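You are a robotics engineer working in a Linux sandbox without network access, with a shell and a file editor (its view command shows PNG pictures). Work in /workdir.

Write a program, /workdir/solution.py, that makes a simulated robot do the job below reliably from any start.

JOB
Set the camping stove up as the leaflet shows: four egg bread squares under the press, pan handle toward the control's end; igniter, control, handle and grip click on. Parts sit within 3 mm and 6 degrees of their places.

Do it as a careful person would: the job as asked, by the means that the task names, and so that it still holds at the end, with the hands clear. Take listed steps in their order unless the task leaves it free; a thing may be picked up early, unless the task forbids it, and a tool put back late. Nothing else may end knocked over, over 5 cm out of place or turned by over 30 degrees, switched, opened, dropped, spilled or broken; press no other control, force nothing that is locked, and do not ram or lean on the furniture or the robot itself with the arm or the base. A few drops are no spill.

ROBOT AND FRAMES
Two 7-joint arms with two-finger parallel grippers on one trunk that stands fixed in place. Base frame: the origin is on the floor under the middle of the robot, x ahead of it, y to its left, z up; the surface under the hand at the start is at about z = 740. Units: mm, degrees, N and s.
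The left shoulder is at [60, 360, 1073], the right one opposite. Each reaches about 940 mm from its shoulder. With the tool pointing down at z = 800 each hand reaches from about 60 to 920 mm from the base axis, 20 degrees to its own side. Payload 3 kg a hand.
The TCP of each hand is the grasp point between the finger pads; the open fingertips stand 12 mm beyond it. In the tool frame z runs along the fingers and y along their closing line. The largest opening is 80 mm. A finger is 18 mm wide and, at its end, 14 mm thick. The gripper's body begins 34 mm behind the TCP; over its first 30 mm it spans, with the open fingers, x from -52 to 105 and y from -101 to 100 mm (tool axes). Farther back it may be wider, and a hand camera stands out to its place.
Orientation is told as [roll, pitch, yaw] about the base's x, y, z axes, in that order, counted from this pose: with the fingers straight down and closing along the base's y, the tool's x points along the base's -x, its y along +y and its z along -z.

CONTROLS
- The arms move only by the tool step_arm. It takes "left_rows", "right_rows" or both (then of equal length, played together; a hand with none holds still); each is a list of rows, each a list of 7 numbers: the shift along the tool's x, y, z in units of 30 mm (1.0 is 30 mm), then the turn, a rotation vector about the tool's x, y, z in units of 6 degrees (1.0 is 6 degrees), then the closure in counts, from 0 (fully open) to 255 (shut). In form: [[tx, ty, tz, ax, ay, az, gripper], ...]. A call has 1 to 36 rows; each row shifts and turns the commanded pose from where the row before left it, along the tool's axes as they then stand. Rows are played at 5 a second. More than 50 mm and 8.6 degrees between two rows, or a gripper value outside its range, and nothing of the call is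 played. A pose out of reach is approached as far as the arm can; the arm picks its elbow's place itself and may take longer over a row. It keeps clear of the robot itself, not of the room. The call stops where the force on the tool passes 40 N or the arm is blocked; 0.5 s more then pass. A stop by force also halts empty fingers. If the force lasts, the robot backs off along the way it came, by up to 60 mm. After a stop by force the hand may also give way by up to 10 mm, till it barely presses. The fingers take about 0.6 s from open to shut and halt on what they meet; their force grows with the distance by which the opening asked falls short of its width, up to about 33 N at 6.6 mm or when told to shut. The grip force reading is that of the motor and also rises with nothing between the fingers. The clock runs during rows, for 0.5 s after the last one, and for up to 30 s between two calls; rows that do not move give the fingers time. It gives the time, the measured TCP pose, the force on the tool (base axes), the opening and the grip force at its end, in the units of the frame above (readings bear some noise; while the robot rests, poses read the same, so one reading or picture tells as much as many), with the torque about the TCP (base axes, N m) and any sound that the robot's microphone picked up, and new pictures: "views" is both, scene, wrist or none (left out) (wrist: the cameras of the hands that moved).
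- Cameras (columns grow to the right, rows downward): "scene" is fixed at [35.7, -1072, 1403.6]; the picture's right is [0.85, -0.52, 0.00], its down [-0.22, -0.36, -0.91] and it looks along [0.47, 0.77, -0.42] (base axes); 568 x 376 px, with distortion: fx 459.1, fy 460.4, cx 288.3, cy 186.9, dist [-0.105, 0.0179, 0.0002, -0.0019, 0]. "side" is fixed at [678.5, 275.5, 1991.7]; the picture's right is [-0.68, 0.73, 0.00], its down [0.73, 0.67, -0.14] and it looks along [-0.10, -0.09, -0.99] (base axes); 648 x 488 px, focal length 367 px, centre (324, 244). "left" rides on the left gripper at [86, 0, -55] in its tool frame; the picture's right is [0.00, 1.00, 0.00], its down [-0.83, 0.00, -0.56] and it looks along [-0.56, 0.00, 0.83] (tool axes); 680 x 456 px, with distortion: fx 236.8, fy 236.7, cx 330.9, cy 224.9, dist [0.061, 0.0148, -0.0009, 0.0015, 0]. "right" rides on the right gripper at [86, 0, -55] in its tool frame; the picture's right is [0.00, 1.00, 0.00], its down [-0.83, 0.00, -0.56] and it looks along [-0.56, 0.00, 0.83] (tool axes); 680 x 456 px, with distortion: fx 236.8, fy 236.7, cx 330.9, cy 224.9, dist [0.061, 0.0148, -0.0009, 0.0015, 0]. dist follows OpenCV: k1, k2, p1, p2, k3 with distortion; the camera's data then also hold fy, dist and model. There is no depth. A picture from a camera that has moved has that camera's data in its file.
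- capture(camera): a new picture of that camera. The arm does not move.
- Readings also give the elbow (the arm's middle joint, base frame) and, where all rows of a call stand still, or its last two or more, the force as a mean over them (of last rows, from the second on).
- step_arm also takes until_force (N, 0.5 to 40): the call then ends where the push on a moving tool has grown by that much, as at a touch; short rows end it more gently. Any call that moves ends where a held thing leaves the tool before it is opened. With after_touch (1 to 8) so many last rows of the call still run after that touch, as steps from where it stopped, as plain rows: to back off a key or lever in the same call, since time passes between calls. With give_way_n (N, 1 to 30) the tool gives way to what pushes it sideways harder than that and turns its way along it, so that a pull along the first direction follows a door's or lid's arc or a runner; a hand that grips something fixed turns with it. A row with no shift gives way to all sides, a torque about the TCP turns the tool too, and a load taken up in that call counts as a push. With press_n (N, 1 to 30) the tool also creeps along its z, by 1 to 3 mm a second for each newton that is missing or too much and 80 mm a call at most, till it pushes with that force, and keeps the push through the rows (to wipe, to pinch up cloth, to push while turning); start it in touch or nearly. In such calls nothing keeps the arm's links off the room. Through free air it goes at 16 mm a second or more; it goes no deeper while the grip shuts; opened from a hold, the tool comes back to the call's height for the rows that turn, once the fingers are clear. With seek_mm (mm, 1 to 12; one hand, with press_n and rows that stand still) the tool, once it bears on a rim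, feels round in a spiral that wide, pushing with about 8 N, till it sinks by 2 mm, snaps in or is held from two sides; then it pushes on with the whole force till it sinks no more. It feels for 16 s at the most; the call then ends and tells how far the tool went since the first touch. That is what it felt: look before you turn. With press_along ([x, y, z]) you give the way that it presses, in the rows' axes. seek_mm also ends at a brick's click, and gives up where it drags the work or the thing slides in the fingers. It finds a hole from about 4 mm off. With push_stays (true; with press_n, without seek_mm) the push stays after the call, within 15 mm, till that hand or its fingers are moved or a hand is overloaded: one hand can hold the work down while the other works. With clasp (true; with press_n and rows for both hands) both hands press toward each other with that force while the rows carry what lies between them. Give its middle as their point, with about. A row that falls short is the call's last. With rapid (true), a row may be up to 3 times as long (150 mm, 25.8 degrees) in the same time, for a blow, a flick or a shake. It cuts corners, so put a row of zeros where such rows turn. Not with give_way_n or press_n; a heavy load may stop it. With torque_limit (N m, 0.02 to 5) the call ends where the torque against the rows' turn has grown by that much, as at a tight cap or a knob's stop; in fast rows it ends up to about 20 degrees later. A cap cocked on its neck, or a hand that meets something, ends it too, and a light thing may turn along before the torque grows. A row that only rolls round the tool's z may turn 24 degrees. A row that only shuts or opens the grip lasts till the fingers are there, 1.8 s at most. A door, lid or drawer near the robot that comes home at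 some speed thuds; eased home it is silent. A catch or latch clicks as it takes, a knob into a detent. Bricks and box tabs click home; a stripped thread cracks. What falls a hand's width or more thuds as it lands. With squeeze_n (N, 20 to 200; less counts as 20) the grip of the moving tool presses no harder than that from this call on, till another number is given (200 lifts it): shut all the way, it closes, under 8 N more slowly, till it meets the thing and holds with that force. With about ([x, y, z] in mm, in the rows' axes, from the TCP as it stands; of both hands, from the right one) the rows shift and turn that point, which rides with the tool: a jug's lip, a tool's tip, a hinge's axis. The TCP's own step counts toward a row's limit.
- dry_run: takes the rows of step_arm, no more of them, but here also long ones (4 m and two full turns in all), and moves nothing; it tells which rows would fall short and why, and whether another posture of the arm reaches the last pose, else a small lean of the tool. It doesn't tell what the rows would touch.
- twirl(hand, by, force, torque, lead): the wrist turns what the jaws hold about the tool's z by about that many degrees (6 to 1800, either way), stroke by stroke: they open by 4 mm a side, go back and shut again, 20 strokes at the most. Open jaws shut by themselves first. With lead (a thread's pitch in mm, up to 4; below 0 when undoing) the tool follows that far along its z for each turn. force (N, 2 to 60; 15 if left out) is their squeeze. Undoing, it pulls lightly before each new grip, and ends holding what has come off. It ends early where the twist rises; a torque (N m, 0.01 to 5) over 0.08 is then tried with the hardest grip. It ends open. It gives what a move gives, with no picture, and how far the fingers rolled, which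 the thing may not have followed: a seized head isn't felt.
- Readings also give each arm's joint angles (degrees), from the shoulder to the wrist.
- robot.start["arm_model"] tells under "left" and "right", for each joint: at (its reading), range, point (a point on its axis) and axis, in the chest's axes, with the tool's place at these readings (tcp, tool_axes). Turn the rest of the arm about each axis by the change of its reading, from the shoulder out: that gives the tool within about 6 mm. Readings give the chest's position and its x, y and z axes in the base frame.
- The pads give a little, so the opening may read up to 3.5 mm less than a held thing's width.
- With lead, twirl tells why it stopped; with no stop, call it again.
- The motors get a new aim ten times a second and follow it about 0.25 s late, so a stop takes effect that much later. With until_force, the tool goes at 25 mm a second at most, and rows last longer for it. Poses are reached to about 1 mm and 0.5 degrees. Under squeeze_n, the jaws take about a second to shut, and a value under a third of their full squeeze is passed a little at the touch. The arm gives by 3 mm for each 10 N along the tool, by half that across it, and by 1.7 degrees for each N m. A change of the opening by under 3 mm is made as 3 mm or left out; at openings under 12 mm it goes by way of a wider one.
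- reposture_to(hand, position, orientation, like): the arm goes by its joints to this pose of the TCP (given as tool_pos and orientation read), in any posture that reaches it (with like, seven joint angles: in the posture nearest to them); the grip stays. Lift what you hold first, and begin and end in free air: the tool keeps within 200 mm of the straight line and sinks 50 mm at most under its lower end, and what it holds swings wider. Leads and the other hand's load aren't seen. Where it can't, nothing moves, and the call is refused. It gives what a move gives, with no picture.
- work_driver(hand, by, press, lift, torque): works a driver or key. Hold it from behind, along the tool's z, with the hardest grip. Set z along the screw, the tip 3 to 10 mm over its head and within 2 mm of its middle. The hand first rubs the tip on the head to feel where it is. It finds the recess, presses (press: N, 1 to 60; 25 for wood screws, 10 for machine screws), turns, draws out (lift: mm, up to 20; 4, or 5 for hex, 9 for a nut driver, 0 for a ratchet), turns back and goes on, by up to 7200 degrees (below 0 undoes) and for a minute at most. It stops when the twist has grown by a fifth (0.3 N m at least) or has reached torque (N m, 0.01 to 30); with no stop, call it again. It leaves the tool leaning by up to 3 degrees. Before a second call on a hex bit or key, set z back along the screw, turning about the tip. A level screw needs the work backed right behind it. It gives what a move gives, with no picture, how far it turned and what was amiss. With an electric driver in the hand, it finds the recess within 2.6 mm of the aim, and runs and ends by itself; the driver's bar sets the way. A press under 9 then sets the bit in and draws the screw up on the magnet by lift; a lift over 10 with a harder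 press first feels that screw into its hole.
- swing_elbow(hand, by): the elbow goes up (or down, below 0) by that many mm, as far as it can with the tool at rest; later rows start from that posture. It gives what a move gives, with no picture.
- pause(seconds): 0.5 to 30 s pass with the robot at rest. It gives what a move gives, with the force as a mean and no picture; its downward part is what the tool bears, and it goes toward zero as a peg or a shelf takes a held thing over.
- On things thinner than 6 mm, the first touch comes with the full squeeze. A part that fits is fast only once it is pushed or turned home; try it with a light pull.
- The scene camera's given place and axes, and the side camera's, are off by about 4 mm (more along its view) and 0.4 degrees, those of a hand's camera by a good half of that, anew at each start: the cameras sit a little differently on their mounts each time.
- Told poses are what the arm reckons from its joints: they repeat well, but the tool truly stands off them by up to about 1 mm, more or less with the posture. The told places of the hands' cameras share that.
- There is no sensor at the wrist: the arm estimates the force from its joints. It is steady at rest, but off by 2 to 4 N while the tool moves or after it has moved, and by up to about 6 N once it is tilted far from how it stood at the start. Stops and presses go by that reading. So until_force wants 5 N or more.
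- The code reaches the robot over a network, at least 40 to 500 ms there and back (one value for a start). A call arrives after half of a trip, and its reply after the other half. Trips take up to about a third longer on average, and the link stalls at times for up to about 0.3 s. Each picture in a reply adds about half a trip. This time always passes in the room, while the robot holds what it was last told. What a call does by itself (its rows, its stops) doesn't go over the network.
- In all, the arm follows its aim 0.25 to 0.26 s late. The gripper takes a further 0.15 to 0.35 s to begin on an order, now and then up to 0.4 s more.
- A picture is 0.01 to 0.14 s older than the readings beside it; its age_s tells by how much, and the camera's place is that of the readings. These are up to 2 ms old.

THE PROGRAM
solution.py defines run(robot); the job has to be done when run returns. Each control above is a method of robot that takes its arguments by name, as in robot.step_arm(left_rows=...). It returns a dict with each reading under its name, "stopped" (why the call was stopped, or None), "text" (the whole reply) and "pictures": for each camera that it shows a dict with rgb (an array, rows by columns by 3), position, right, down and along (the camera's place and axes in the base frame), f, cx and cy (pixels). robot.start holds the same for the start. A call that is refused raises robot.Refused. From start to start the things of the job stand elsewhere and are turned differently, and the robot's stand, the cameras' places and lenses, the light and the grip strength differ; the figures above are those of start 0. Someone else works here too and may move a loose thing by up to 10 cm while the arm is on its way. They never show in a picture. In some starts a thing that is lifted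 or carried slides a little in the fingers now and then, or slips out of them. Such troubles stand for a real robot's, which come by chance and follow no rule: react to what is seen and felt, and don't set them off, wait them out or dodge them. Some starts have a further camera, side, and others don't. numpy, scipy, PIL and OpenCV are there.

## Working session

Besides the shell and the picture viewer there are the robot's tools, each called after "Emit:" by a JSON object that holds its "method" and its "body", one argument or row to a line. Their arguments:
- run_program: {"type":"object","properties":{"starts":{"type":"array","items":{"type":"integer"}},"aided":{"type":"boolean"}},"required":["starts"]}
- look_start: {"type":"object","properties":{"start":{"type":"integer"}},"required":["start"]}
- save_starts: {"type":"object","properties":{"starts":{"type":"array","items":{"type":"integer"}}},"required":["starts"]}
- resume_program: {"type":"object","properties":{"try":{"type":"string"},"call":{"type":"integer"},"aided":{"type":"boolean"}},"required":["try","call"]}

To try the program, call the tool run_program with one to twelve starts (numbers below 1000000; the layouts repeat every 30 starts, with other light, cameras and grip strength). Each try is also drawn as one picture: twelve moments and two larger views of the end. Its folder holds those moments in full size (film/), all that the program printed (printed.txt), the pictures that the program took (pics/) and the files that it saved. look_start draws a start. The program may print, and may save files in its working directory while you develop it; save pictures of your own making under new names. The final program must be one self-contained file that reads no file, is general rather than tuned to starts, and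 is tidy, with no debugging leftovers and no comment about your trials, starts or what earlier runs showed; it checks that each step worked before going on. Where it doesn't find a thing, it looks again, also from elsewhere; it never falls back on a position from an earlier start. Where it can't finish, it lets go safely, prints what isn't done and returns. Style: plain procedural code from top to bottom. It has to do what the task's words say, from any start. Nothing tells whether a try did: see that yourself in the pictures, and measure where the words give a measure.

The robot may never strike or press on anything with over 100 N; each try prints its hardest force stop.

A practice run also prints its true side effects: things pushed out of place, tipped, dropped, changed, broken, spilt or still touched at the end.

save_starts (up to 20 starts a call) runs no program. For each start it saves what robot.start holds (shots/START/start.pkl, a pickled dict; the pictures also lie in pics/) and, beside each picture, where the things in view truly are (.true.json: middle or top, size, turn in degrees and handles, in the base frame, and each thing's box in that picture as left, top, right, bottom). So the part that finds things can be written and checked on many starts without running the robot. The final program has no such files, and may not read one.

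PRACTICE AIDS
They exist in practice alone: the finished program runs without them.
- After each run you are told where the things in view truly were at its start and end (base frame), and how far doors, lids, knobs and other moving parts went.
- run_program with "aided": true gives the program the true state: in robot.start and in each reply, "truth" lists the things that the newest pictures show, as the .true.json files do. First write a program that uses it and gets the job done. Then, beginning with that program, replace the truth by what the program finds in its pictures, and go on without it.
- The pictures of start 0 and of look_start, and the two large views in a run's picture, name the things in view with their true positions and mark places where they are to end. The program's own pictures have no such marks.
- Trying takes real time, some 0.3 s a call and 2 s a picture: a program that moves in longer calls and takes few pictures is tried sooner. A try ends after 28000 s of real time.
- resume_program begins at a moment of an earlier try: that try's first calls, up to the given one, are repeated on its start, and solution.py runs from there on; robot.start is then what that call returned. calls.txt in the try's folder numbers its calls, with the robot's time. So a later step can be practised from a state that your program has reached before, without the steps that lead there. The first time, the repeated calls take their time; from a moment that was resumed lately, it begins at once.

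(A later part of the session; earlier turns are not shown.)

```bash
cd /workdir && cat src/b_look.py src/c_find.py
```

```text
# ---------------------------------------------------------------- pictures

# Edges of a finger as the hand camera sees them: tool x, y outward from the pad's face, z.
FINGER_EDGES = np.array([
    [(8.97, 14.17, 9.17), (8.28, -0.23, 9.25)], [(9.06, 9.16, 8.58), (8.87, 9.4, -6.26)],
    [(8.8, 7.68, -6.75), (-8.41, 7.86, -6.34)], [(-8.41, 7.86, -6.34), (-8.75, 0.5, -5.66)],
    [(8.97, 14.17, 9.17), (8.77, 14.42, -6.59)], [(8.78, 16.07, -6.8), (10.45, 25.13, -22.98)],
    [(10.45, 25.13, -22.98), (10.18, 25.36, -29.11)], [(-8.41, 7.86, -6.34), (-10.35, 16.22, -20.71)],
    [(10.07, 11.74, -23.18), (10.61, 11.29, -31.45)], [(10.22, 16.51, -23.2), (10.07, 11.74, -23.18)]])
FINGER_SHIFT = vec(0.3, 0.0, 0.0)

# The boxes that hold a finger: x, y outward from the pad's face, z.
FINGER_BOXES = [((-9, 9), (0, 14.4), (-7, 12)), ((-10.5, 10.5), (7, 20), (-15, -7)),
                ((-10.5, 10.5), (11, 26), (-34, -15))]


def project(view, points):
    """Pixels of points; those behind the lens or far to its side land outside the picture."""
    q = (points - view['at'][:3, 3]) @ view['at'][:3, :3]
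    depth = np.maximum(q[..., 2], 1e-3)
    x, y = np.clip(q[..., 0] / depth, -3, 3), np.clip(q[..., 1] / depth, -3, 3)
    k1, k2, p1, p2 = view['dist'][:4]
    r2 = x * x + y * y
    k = 1 + r2 * (k1 + k2 * r2)
    return np.stack([view['f'] * (x * k + 2 * p1 * x * y + p2 * (r2 + 2 * x * x)) + view['cx'],
                     view['fy'] * (y * k + p1 * (r2 + 2 * y * y) + 2 * p2 * x * y) + view['cy']], -1)


def sample(image, pixels, smooth=cv2.INTER_LINEAR):
    shape = pixels.shape[:-1]
    grid = np.ascontiguousarray(pixels, np.float32).reshape(-1, shape[-1], 2)
    return cv2.remap(image, grid, None, smooth).reshape(shape + image.shape[2:])


def finger_corners(gap, side):
    return [np.array([(x, side * (gap / 2 + y), z) for x, y, z in itertools.product(*box)])
            for box in FINGER_BOXES]


def make_view(picture, hand, at_tool, gap):
    """A hand camera's picture with its true place and a mask of what the fingers leave free."""
    view = {key: picture[key] for key in ('f', 'fy', 'cx', 'cy', 'dist')}
    view.update(at=at_tool @ W['lens'][hand], tool=at_tool, hand=hand, rgb=picture['rgb'], slopes={})
    view['soft'] = cv2.GaussianBlur(picture['rgb'].astype(np.float32), (0, 0), 0.6) + 25
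    view['frame'] = np.zeros(picture['rgb'].shape[:2], np.float32)
    view['frame'][4:-20, 4:-4] = 1
    view['free'] = view['frame'].copy()
    for side in (-1, 1):
        for corners in finger_corners(gap, side):
            rim = cv2.convexHull(project(view, carry(at_tool, corners)).round().astype(np.int32))
            cv2.fillConvexPoly(view['free'], rim, 0)
    view['free'] = cv2.erode(view['free'], np.ones((7, 7)))
    return view


def slopes(view, blur):
    """The products of the colour gradients, from which an edge of any direction can be read."""
    if blur not in view['slopes']:
        soft = np.log(cv2.GaussianBlur(view['soft'], (0, 0), blur))
        gx, gy = (cv2.Sobel(soft, -1, *order) * (blur + 0.5) / 8 for order in ((1, 0), (0, 1)))
        view['slopes'][blur] = np.dstack([(gx * gx).sum(2), (gx * gy).sum(2), (gy * gy).sum(2)])
    return view['slopes'][blur]


def hidden(points, eye, things):
    """Which points the things, given as (name, pose), hide from eye."""
    hit = np.zeros(len(points), bool)
    for name, T in things:
        starts, rays = carry(inverse(T), points), unit((eye - points) @ T[:3, :3])
        layers = np.unique([(s['z0'] + 0.4, s['z1'] - 0.4) for s in SHAPES[kind(name)]])
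        lengths = np.c_[np.tile(np.geomspace(1.2, 110, 26), (len(points), 1)),
                        np.clip((layers - starts[:, 2:]) / (rays[:, 2:] + 1e-9), 1.2, 200)]
        local = starts[:, None] + lengths[..., None] * rays[:, None]
        near = (np.abs(local[..., :2]).max(-1) < radius(name)) & (local[..., 2] < height(name))
        solid = np.zeros(near.shape, bool)
        solid[near] = inside(name, local[near], -0.25)
        hit |= solid.any(1)
    return hit


def in_sight(view, points):
    pixels = project(view, points)[None]
    ahead_of_fingers = carry(inverse(view['tool']), points)[:, 0] > 11
    return np.where(ahead_of_fingers, sample(view['frame'], pixels)[0], sample(view['free'], pixels)[0]) > 0.9


def visible_edges(name, T, view, others=()):
    eye = view['at'][:3, 3]
    points, tangents = outline(name, carry(inverse(T), eye))
    points, tangents = carry(T, points), tangents @ T[:3, :3].T
    shown = in_sight(view, points)
    shown[shown] = ~hidden(points[shown], eye, [(name, T), *others])
    return points[shown], tangents[shown]


# ---------------------------------------------------------------- fitting a shape to edges

def nudges(steps, pivot):
    """Rigid motions from rows of shifts and turns in the pivot's axes."""
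    D = np.tile(np.eye(4), (len(steps), 1, 1))
    D[:, :3, :3], D[:, :3, 3] = turn(steps[:, 3:]), steps[:, :3]
    return pivot @ D @ inverse(pivot)


def trace(view, edges, D):
    """Pixels and unit normals of the edge points under each of the motions D."""
    points, tangents = edges
    R = D[:, :3, :3].transpose(0, 2, 1)
    placed = points @ R + D[:, None, :3, 3]
    pixels = project(view, placed)
    along = project(view, placed + 0.3 * tangents @ R) - pixels
    along /= np.linalg.norm(along, axis=-1, keepdims=True) + 1e-9
    return pixels, along[..., ::-1] * [-1, 1]


def edge_strength(view, edges, D, blur):
    """For each motion and point, from 0 to 1, how well the picture has an edge of that direction."""
    pixels, n = trace(view, edges, D)
    xx, xy, yy = np.moveaxis(sample(slopes(view, blur), pixels), -1, 0)
    across = np.maximum(xx * n[..., 0] ** 2 + 2 * xy * n[..., 0] * n[..., 1] + yy * n[..., 1] ** 2, 0)
    across, along = np.sqrt(across), np.sqrt(np.maximum(xx + yy - across, 0))
    return np.maximum(across - 2 * along, 0) / (across + 0.06)


def nearest_edges(view, pixels, normals, reach):
    """How far along its normal the strongest edge near each pixel lies, and whether there is one."""
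    steps = np.arange(-reach - 1, reach + 1.01, 0.5)
    profile = sample(view['soft'], pixels[:, None] + steps[:, None] * normals[:, None], cv2.INTER_CUBIC)
    slope = np.linalg.norm(profile[:, 2:] - profile[:, :-2], axis=2)
    best = 1 + np.argmax(slope[:, 1:-1], 1)
    a, b, c = (slope[np.arange(len(best)), best + k] for k in (-1, 0, 1))
    fraction = np.clip(0.5 * (a - c) / np.minimum(a - 2 * b + c, -1e-6), -1, 1)
    return steps[best + 1] + 0.5 * fraction, (b >= a) & (b >= c) & (b > 0.03 * profile.mean((1, 2)))


def search_edges(pairs, pivot, span, tries):
    """The motion within span that lays the edges best on the pictures, found from coarse to fine."""
    rng = np.random.default_rng(0)
    pairs = [(view, (p[::len(p) // 50 + 1], t[::len(p) // 50 + 1])) for view, (p, t) in pairs]
    scales = [view['f'] / np.linalg.norm(p.mean(0) - view['at'][:3, 3]) for view, (p, _) in pairs]
    lever = np.radians(max(np.linalg.norm(p - pivot[:3, 3], axis=1).max() for _, (p, _) in pairs))
    extent = span * np.repeat([1, lever], 3)
    pitch = max((np.prod(np.maximum(2 * extent, 1)[span > 0]) / tries) ** (1 / np.count_nonzero(span)), 0.5)
    steps = rng.uniform(-1, 1, (tries, 6)) * span
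    steps[0] = 0
    for _ in range(4):
        score = 0
        for (view, edges), scale in zip(pairs, scales):
            blur = float(np.clip(2 ** np.round(np.log2(0.5 * pitch * scale)), 1, 4))
            score = score + edge_strength(view, edges, nudges(steps, pivot), blur).sum(1)
        leaders = steps[np.argsort(-score)[:12]]
        spread = np.minimum(span / 2, 0.6 * pitch / np.repeat([1, lever], 3))
        steps = np.vstack([leaders, np.repeat(leaders, 20, 0) + rng.normal(size=(240, 6)) * spread])
        steps = np.clip(steps, -span, span)
        pitch *= 0.55
    return leaders[0]


def polish_edges(pairs, pivot, span, step):
    """Least squares from step on, to a fraction of a pixel. A step of span weighs as much as one pixel's miss."""
    free = np.flatnonzero(span)
    step = step.copy()
    for reach in (2.5, 2, 1.5, 1.5, 1.5):
        D = nudges(np.vstack([step, step + 1e-3 * np.eye(6)[free]]), pivot)
        H, g = np.diag(1 / span[free] ** 2), -step[free] / span[free] ** 2
        for view, edges in pairs:
            pixels, normals = trace(view, edges, D)
            miss, found = nearest_edges(view, pixels[0], normals[0], reach)
            J = ((pixels[1:] - pixels[0]) * normals[0]).sum(-1) / 1e-3
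            weight = found / (1 + (miss / (0.4 * reach)) ** 2)
            H, g = H + (J * weight) @ J.T, g + (J * weight) @ miss
        step[free] += np.linalg.solve(H, g)
    return step


def fit(name, T, views, span, pivot=None, others=(), tries=500):
    """The pose near T that fits the views best, and the share of its edges that they confirm.

    span limits the shifts and turns along the axes of pivot, by default the room's at the part.
    """
    pivot = pose(T[:3, 3]) if pivot is None else pivot
    span = np.array(span, float)
    D = np.eye(4)[None]
    for coarse in (True, False):
        edges = [visible_edges(name, D[0] @ T, view, others) for view in views]
        pairs = [(view, (carry(inverse(D[0]), points), tangents @ D[0, :3, :3]))
                 for view, (points, tangents) in zip(views, edges) if len(points) >= 12]
        if not pairs:
            return T, 0.0
        step = search_edges(pairs, pivot, span, tries) if coarse else polish_edges(pairs, pivot, span / 4, step)
        D = nudges(step[None], pivot)
    return D[0] @ T, float(np.concatenate([edge_strength(view, edges, D, 1.0)[0] for view, edges in pairs]).mean())


def calibrate(hand, picture, at_tool, gap):
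    """Finds how the hand camera really sits on its mount, from where it sees the fingers."""
    W['lens'][hand] = inverse(at_tool) @ pose(picture['position'],
                                              np.c_[picture['right'], picture['down'], picture['along']])
    view = make_view(picture, hand, at_tool, gap)
    ends = np.vstack([(FINGER_EDGES + FINGER_SHIFT + [0, gap / 2, 0]) * [1, side, 1] for side in (-1, 1)])
    along = ends[:, 1] - ends[:, 0]
    points = ends[:, :1] + np.linspace(0.15, 0.85, 8)[:, None] * along[:, None]
    tangents = np.repeat(along / np.linalg.norm(along, axis=1, keepdims=True), 8, 0)
    pairs = [(view, (carry(at_tool, points.reshape(-1, 3)), tangents @ at_tool[:3, :3].T))]
    step = search_edges(pairs, view['at'], vec(6, 6, 12, 0, 0, 0), 8000)
    step = polish_edges(pairs, view['at'], vec(6, 6, 12, 0.4, 0.4, 0.4), step)
    W['lens'][hand] = W['lens'][hand] @ inverse(nudges(step[None], np.eye(4))[0])


# ---------------------------------------------------------------- finding the parts on the table

CELL = 2.5
MAP_X, MAP_Y = np.arange(150, 1150, CELL), np.arange(-800, 800, CELL)
MAP = np.stack(np.broadcast_arrays(MAP_X[:, None], MAP_Y, 0.0), -1).astype(np.float32)
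LEAFLET_LEAN = 0.65


def cell_of(points):
    i = np.clip((points[..., 0] - MAP_X[0]) / CELL + 0.5, 0, len(MAP_X) - 1).astype(int)
    j = np.clip((points[..., 1] - MAP_Y[0]) / CELL + 0.5, 0, len(MAP_Y) - 1).astype(int)
    return i, j


def brush(size):
    n = 2 * round(size / CELL) + 1
    return cv2.getStructuringElement(cv2.MORPH_ELLIPSE, (n, n))


def ramp(value, start, end):
    return np.clip((value - start) / (end - start), 0, 1)


def add_tones(view):
    """Grades each pixel from 0 to 1 for each tone, with the bare table's colour as the reference."""
    log = np.log(cv2.GaussianBlur(view['rgb'].astype(np.float32), (0, 0), 1.0) + 6)
    colour = np.dstack([log[..., 0] - log[..., 1], log[..., 1] - log[..., 2], log.mean(2)])
    table = (MAP[::6, ::6] + TABLE * UP).reshape(-1, 3)
    table = table[in_sight(view, table) & (np.linalg.norm(table - view['at'][:3, 3], axis=1) < 520)]
    seen = sample(colour, project(view, table)[None])[0]
    warm = seen[(seen[:, 0] > 0.13) & (seen[:, 0] < 0.5)]
    red, yellow, light = np.moveaxis(colour - np.median(warm if len(warm) > 20 else seen, 0), -1, 0)
    not_green = ramp(red, -0.5, -0.38)
    view['tones'] = dict(
        grey=ramp(red, -0.1, -0.18) * ramp(yellow, 0.05, -0.08) * ramp(light, -0.6, -0.1) * not_green,
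        dark=ramp(red, -0.03, -0.14) * ramp(yellow, 0.2, 0) * ramp(light, 0.25, -0.25) * not_green,
        yellow=ramp(red, -0.04, -0.11) * ramp(yellow, 0.05, 0.2) * not_green,
        brass=ramp(yellow, 0.3, 0.5) * ramp(red, -0.14, -0.07) * ramp(red, 0.35, 0.2),
        red=ramp(red, 0.35, 0.6),
        brown=ramp(red - 0.3 * yellow, 0.05, 0.12) * ramp(red, 0.5, 0.3),
        wood=ramp(abs(red - 0.3 * yellow), 0.12, 0.08) * ramp(abs(yellow), 0.42, 0.32) * ramp(red, -0.17, -0.12))
    view['planes'] = {}


def plane(view, z):
    """The pixel of each map cell at height z, and how much this view counts there."""
    z = round(z / 4) * 4
    if z not in view['planes']:
        points = MAP[::2, ::2] + z * UP
        pixels = cv2.resize(project(view, points).astype(np.float32), MAP.shape[1::-1])
        reach = np.linalg.norm(MAP + z * UP - view['at'][:3, 3], axis=-1)
        view['planes'][z] = pixels, (sample(view['free'], pixels) * (300 / reach) ** 6).astype(np.float32)
    return view['planes'][z]


def tone_map(views, tone, z):
    total, weights = 0, 0.002
    for view in views:
        pixels, weight = plane(view, z)
        total, weights = total + sample(view['tones'][tone], pixels) * weight, weights + weight
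    return total / weights


def relief(name, T):
    """The part's top surface as a height map over the table."""
    top = np.zeros(MAP.shape[:2], np.float32)
    for s in SHAPES[kind(name)]:
        if tilt(T) > 10:
            rim = carry(T, np.vstack([loop(s, z, 0, 3)[0] for z in (s['z0'], s['z1'])]))
            patch = cv2.fillConvexPoly(0 * top, cv2.convexHull(np.int32(np.transpose(cell_of(rim)[::-1]))), 1)
            top = np.maximum(top, patch * rim[:, 2].max())
            continue
        (i0, i1), (j0, j1) = cell_of(T[:3, 3] + radius(name) * vec(-1.1, 1.1)[:, None])
        d = beyond(s, carry(inverse(T @ s['at']), MAP[i0:i1, j0:j1] + T[2, 3] * UP))
        top[i0:i1, j0:j1] = np.maximum(top[i0:i1, j0:j1], ((d < 0.5) & (d > -s['wall'] - 0.5)) * (T[2, 3] + s['z1']))
    return top


def tone_kernels(name, yaw):
    """For each tone and height of the part, a kernel: that tone on the part, and not round it."""
    n = int((radius(name) + 12) / CELL)
    grid = np.stack(np.broadcast_arrays(np.arange(-n, n + 1)[:, None], np.arange(-n, n + 1), 0), -1) * CELL
    shape = [block(12, 7, 1, 0, 8, tone='grey')] if name == 'igniter' else SHAPES[name]
    areas, near = {}, np.full(grid.shape[:2], np.inf)
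    for s in shape:
        d = beyond(s, carry(inverse(flat(0, 0, 0, yaw) @ s['at']), grid))
        d = np.maximum(d, -s['wall'] - d)
        near = np.minimum(near, d)
        if s['tone']:
            areas[s['tone'], s['z1']] = areas.get((s['tone'], s['z1']), False) | (d < 0)
    around = (near > 4) & (near < 12)
    share = {key: area.sum() ** 0.25 for key, area in areas.items()}
    return {key: (area / area.sum() - around / around.sum()) * share[key] / sum(share.values())
            for key, area in areas.items()}


def candidates(name, views, allowed, floor, number):
    """The places where the part's tones fit best, as (score, pose)."""
    period = 180 if name == 'igniter' else PERIOD[name]
    yaws = np.arange(0, max(period, 1), 6 if radius(name) > 60 else 15)
    maps, best, best_yaw = {}, np.zeros(allowed.shape, np.float32), np.zeros(allowed.shape)
    for yaw in yaws:
        score = 0
        for (tone, z), kernel in tone_kernels(name, yaw).items():
            if (tone, z) not in maps:
                maps[tone, z] = tone_map(views, tone, floor + z)
            score = score + cv2.filter2D(maps[tone, z], -1, kernel.astype(np.float32))
        best_yaw[score > best] = yaw
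        best = np.maximum(best, score)
    best *= allowed
    found = []
    for _ in range(number):
        i, j = np.unravel_index(np.argmax(best), best.shape)
        if best[i, j] < 0.1:
            break
        found.append((best[i, j], flat(MAP_X[i], MAP_Y[j], floor, best_yaw[i, j])))
        cv2.circle(best, (int(j), int(i)), round(max(0.4 * radius(name), 14) / CELL), 0, -1)
    return found


def best_views(views, T, number=4):
    place = T[None, :3, 3] + 10 * UP
    worth = [(0.3 + in_sight(view, place)[0]) * (sample(view['frame'], project(view, place)[None])[0, 0] + 0.1)
             / np.linalg.norm(place - view['at'][:3, 3]) for view in views]
    return [views[k] for k in np.argsort(worth)[::-1][:number]]


def locate(name, views, allowed, others, number=1, floor=TABLE):
    """Up to number poses of a part in the views, the most convincing first."""
    results = []
    for score, T in candidates(name, views, allowed, floor, number + 3):
        guesses = [T @ flat(0, 0, 0, yaw) for yaw in ((0, 180) if name == 'stove' else (0,))]
        if name in LYING:
            guesses += [T @ flat(0, 0, 0, yaw) @ LYING[name] for yaw in range(0, 360, 180 if name == 'igniter' else 40)]
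        fits = []
        for guess in guesses:
            turns = 20 if tilt(guess) > 45 else 9 if PERIOD[name] else 0
            fits.append(fit(name, guess, best_views(views, T), (6, 6, 0, 0, 0, turns), others=others, tries=250))
        T, support = max(fits, key=lambda f: f[1])
        results.append((score * support, support, T))
    results.sort(key=lambda r: -r[0])
    chosen = []
    for merit, support, T in results:
        if merit > 0.07 and support > 0.22 and all(apart(T, other) > radius(name) for other in chosen):
            chosen.append(T)
    return chosen[:number]


def silhouettes(view, things):
    mask = np.zeros(view['free'].shape, np.float32)
    for name, T in things:
        pixels = project(view, carry(T, hull(name, 8)))
        if np.abs(pixels).max() < 3000:
            cv2.fillConvexPoly(mask, cv2.convexHull(pixels.round().astype(np.int32)), 1)
    return cv2.dilate(mask, np.ones((7, 7)))


def bare_table(views):
    """Where any view shows the table's wood."""
    bare = np.zeros(MAP.shape[:2], np.uint8)
    for view in views:
        pixels, weight = plane(view, TABLE)
        wood = np.uint8((sample(view['tones']['wood'], pixels) > 0.5) & (weight > 0.004))
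        bare |= cv2.morphologyEx(wood, cv2.MORPH_OPEN, brush(3))
    return bare


def map_walls(views):
    """The heights of the walls and of the leaflets, which lean back from the edge of the bare table."""
    bare = cv2.morphologyEx(bare_table(views), cv2.MORPH_OPEN, brush(10))
    _, labels, stats, _ = cv2.connectedComponentsWithStats(bare)
    bare = (labels > 0) & (stats[labels, cv2.CC_STAT_AREA] * CELL ** 2 > 6000)
    rear, left = MAP_X[bare.sum(1) > 12].max(), MAP_Y[bare.sum(0) > 40].max()
    far = np.where(bare, MAP_X[:, None], 0).max(0)
    screened = (far < rear - 120) & (MAP_Y < left - 250)
    foot = np.median(far[screened & (np.abs(MAP_Y) < 200)]) if screened[np.abs(MAP_Y) < 200].any() else rear
    screened = np.uint8((far < foot + 30) & (MAP_Y < left - 250))[None]
    screened = cv2.morphologyEx(screened, cv2.MORPH_OPEN, np.ones((1, 50), np.uint8))[0]
    room = TABLE + np.clip((MAP[..., 0] - foot) / LEAFLET_LEAN, 0, 285) * screened
    room[(MAP[..., 0] > rear) | (MAP[..., 1] > left)] = 3000
    return room.astype(np.float32)


def map_clutter(views, walls, things):
    """The heights of things that are no part of the job: whatever no view shows to be empty."""
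    shown = np.zeros(MAP.shape[:2])
    for view in views:
        pixels, weight = plane(view, TABLE)
        shown += (weight > 0.01) * (1 - sample(silhouettes(view, things), pixels))
    taken = np.uint8((shown > 0.9) & (bare_table(views) == 0) & (walls <= TABLE) & (MAP[..., 0] > 330))
    for name, T in things:
        taken &= cv2.dilate(relief(name, T), brush(6)) == 0
    taken = cv2.morphologyEx(taken, cv2.MORPH_OPEN, brush(5)) > 0
    points, top = MAP[taken], np.full(taken.sum(), TABLE + 90.0)
    for z in TABLE + np.arange(85, 0, -5):
        for view in views if len(points) else ():
            pixels = project(view, points + z * UP)[:, None]
            wood = cv2.erode(view['tones']['wood'], np.ones((3, 3))) * view['free']
            top[sample(wood, pixels)[:, 0] > 0.5] = z
    labels = cv2.connectedComponents(np.uint8(taken))[1][taken]
    for label in np.unique(labels):
        top[labels == label] = np.minimum(top[labels == label], np.percentile(top[labels == label], 30) + 20)
    clutter = np.full(MAP.shape[:2], TABLE, np.float32)
    clutter[taken] = top
    return clutter


def open_table(walls, things):
    """The cells where the middle of a further part can lie."""
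    top = walls
    for name, T in things:
        top = np.maximum(top, cv2.morphologyEx(relief(name, T), cv2.MORPH_CLOSE, brush(1)))
    return cv2.dilate(top, brush(6)) <= TABLE
```

```bash
cd /workdir; ls runs | tail -12
```

```text
026_start3
026_start8
027_start1
027_start6
028_start1
029_start1
030_start0
030_start1
031_start10
031_start2
031_start3
031_start4
```

```bash
cd /workdir && for r in runs/02[89]* runs/03*; do echo == $r; grep -E "PLAN bread|gap 4[0-9]\.|gap 3[0-9]\.[0-9] [1-9]" $r/log.txt | grep -vE "load|until" | awk '{ if ($2=="PLAN") printf "\n%s %s %s: ", $1,$3,$4; else { for(i=1;i<=NF;i++) if($i=="gap") printf "%s/%s ", $(i+1), $(i+2) } }' | grep bread | cut -c1-220; done
```

```text
== runs/028_start1
== runs/029_start1
== runs/030_start0
143.6 bread 4: 
665.2 bread 1: 
665.2 bread 2: 
665.2 bread 3: 
665.2 bread 4: 
665.2 bread 1: 49.0/1.0 
721.7 bread 3: 
721.7 bread 4: 
721.7 bread 2: 
721.7 bread 2: 48.2/0.0 
774.5 bread 3: 
774.5 bread 4: 
774.5 bread 3: 48.8/0.0 48.8/0.1 45.9/2.2 46.4/2.4 
828.8 bread 4: 
828.8 bread 3: 
828.8 bread 3: 
910.7 bread 3: 
910.7 bread 4: 
910.7 bread 3: 46.6/1.1 47.0/2.5 47.0/2.5 
== runs/030_start1
273.0 bread 4: 
661.2 bread 1: 
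661.2 bread 2: 
661.2 bread 3: 
661.2 bread 4: 
661.2 bread 1: 48.3/0.0 48.0/0.6 
713.7 bread 2: 
713.7 bread 4: 
713.7 bread 3: 
713.7 bread 2: 48.6/1.1 46.8/2.2 46.8/2.5 
775.1 bread 3: 
775.1 bread 4: 
775.1 bread 3: 46.8/2.9 46.8/2.5 
831.6 bread 4: 
831.6 bread 4: 48.9/1.1 48.6/1.5 49.8/0.0 31.8/38.9 31.8/38.6 31.8/38.2 31.8/38.4 41.7/0.1 
== runs/031_start10
531.3 bread 1: 
531.3 bread 2: 
531.3 bread 3: 
531.3 bread 4: 
531.3 bread 1: 48.7/0.2 49.0/0.0 
592.1 bread 1: 
592.1 bread 2: 
592.1 bread 3: 
592.1 bread 4: 
592.1 bread 1: 46.8/2.1 46.8/1.1 47.0/2.9 
640.7 bread 2: 
640.7 bread 3: 
640.7 bread 4: 
640.7 bread 2: 46.8/1.4 47.3/0.0 46.3/0.3 
711.6 bread 2: 
711.6 bread 3: 
711.6 bread 4: 
711.6 bread 2: 48.5/0.1 48.5/0.1 48.5/0.0 48.5/0.0 47.8/0.4 47.8/0.9 47.0/0.1 47.0/0.5 45.1/0.8 45.1/1.2 45.1/1.4 
790.7 bread 3: 
790.7 bread 4: 
790.7 bread 3: 47.3/3.4 47.3/3.1 47.3/3.1 
836.4 bread 4: 
836.4 bread 4: 46.8/2.0 47.0/2.2 47.0/2.2 49.7/0.1 31.9/28.9 31.9/29.1 31.9/29.5 31.9/29.1 42.0/0.0 
== runs/031_start2
650.5 bread 1: 
650.5 bread 2: 
650.5 bread 3: 
650.5 bread 4: 
650.5 bread 1: 48.7/1.0 48.7/0.4 46.4/1.5 46.7/1.1 46.7/1.2 
701.5 bread 2: 
701.5 bread 3: 
701.5 bread 4: 
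701.5 bread 2: 49.0/1.4 49.0/0.6 48.1/1.1 48.4/1.8 
762.0 bread 4: 
762.0 bread 3: 
762.0 bread 3: 48.7/0.6 48.7/0.4 49.6/0.1 49.6/0.0 47.6/0.2 47.6/0.8 46.7/0.8 47.0/0.7 46.1/1.2 46.1/1.2 46.1/1.2 
825.2 bread 4: 
825.2 bread 4: 49.0/1.2 48.7/0.8 49.6/0.0 31.9/37.2 31.9/37.0 31.9/37.0 31.9/37.0 31.9/36.9 41.8/0.0 
== runs/031_start3
187.9 bread 2: 46.8/2.5 47.1/2.3 47.1/2.5 
241.7 bread 3: 49.1/2.4 49.1/1.7 
689.2 bread 1: 
689.2 bread 4: 
689.2 bread 2: 
689.2 bread 3: 
689.2 bread 1: 48.9/0.8 48.9/1.4 
760.4 bread 2: 
760.4 bread 3: 
760.4 bread 4: 
760.4 bread 2: 48.4/0.8 48.4/0.4 48.9/1.2 48.6/0.7 48.1/1.0 47.8/0.7 47.3/0.9 47.6/1.3 
834.5 bread 4: 
834.5 bread 3: 
834.5 bread 3: 46.8/2.3 47.6/2.6 47.6/2.3 
892.0 bread 4: 
892.0 bread 4: 46.8/1.4 47.1/1.1 47.1/1.5 48.4/0.0 49.9/0.1 31.5/29.5 31.5/29.4 31.5/29.9 31.5/30.0 31.5/29.3 41.3/0.1 
== runs/031_start4
```

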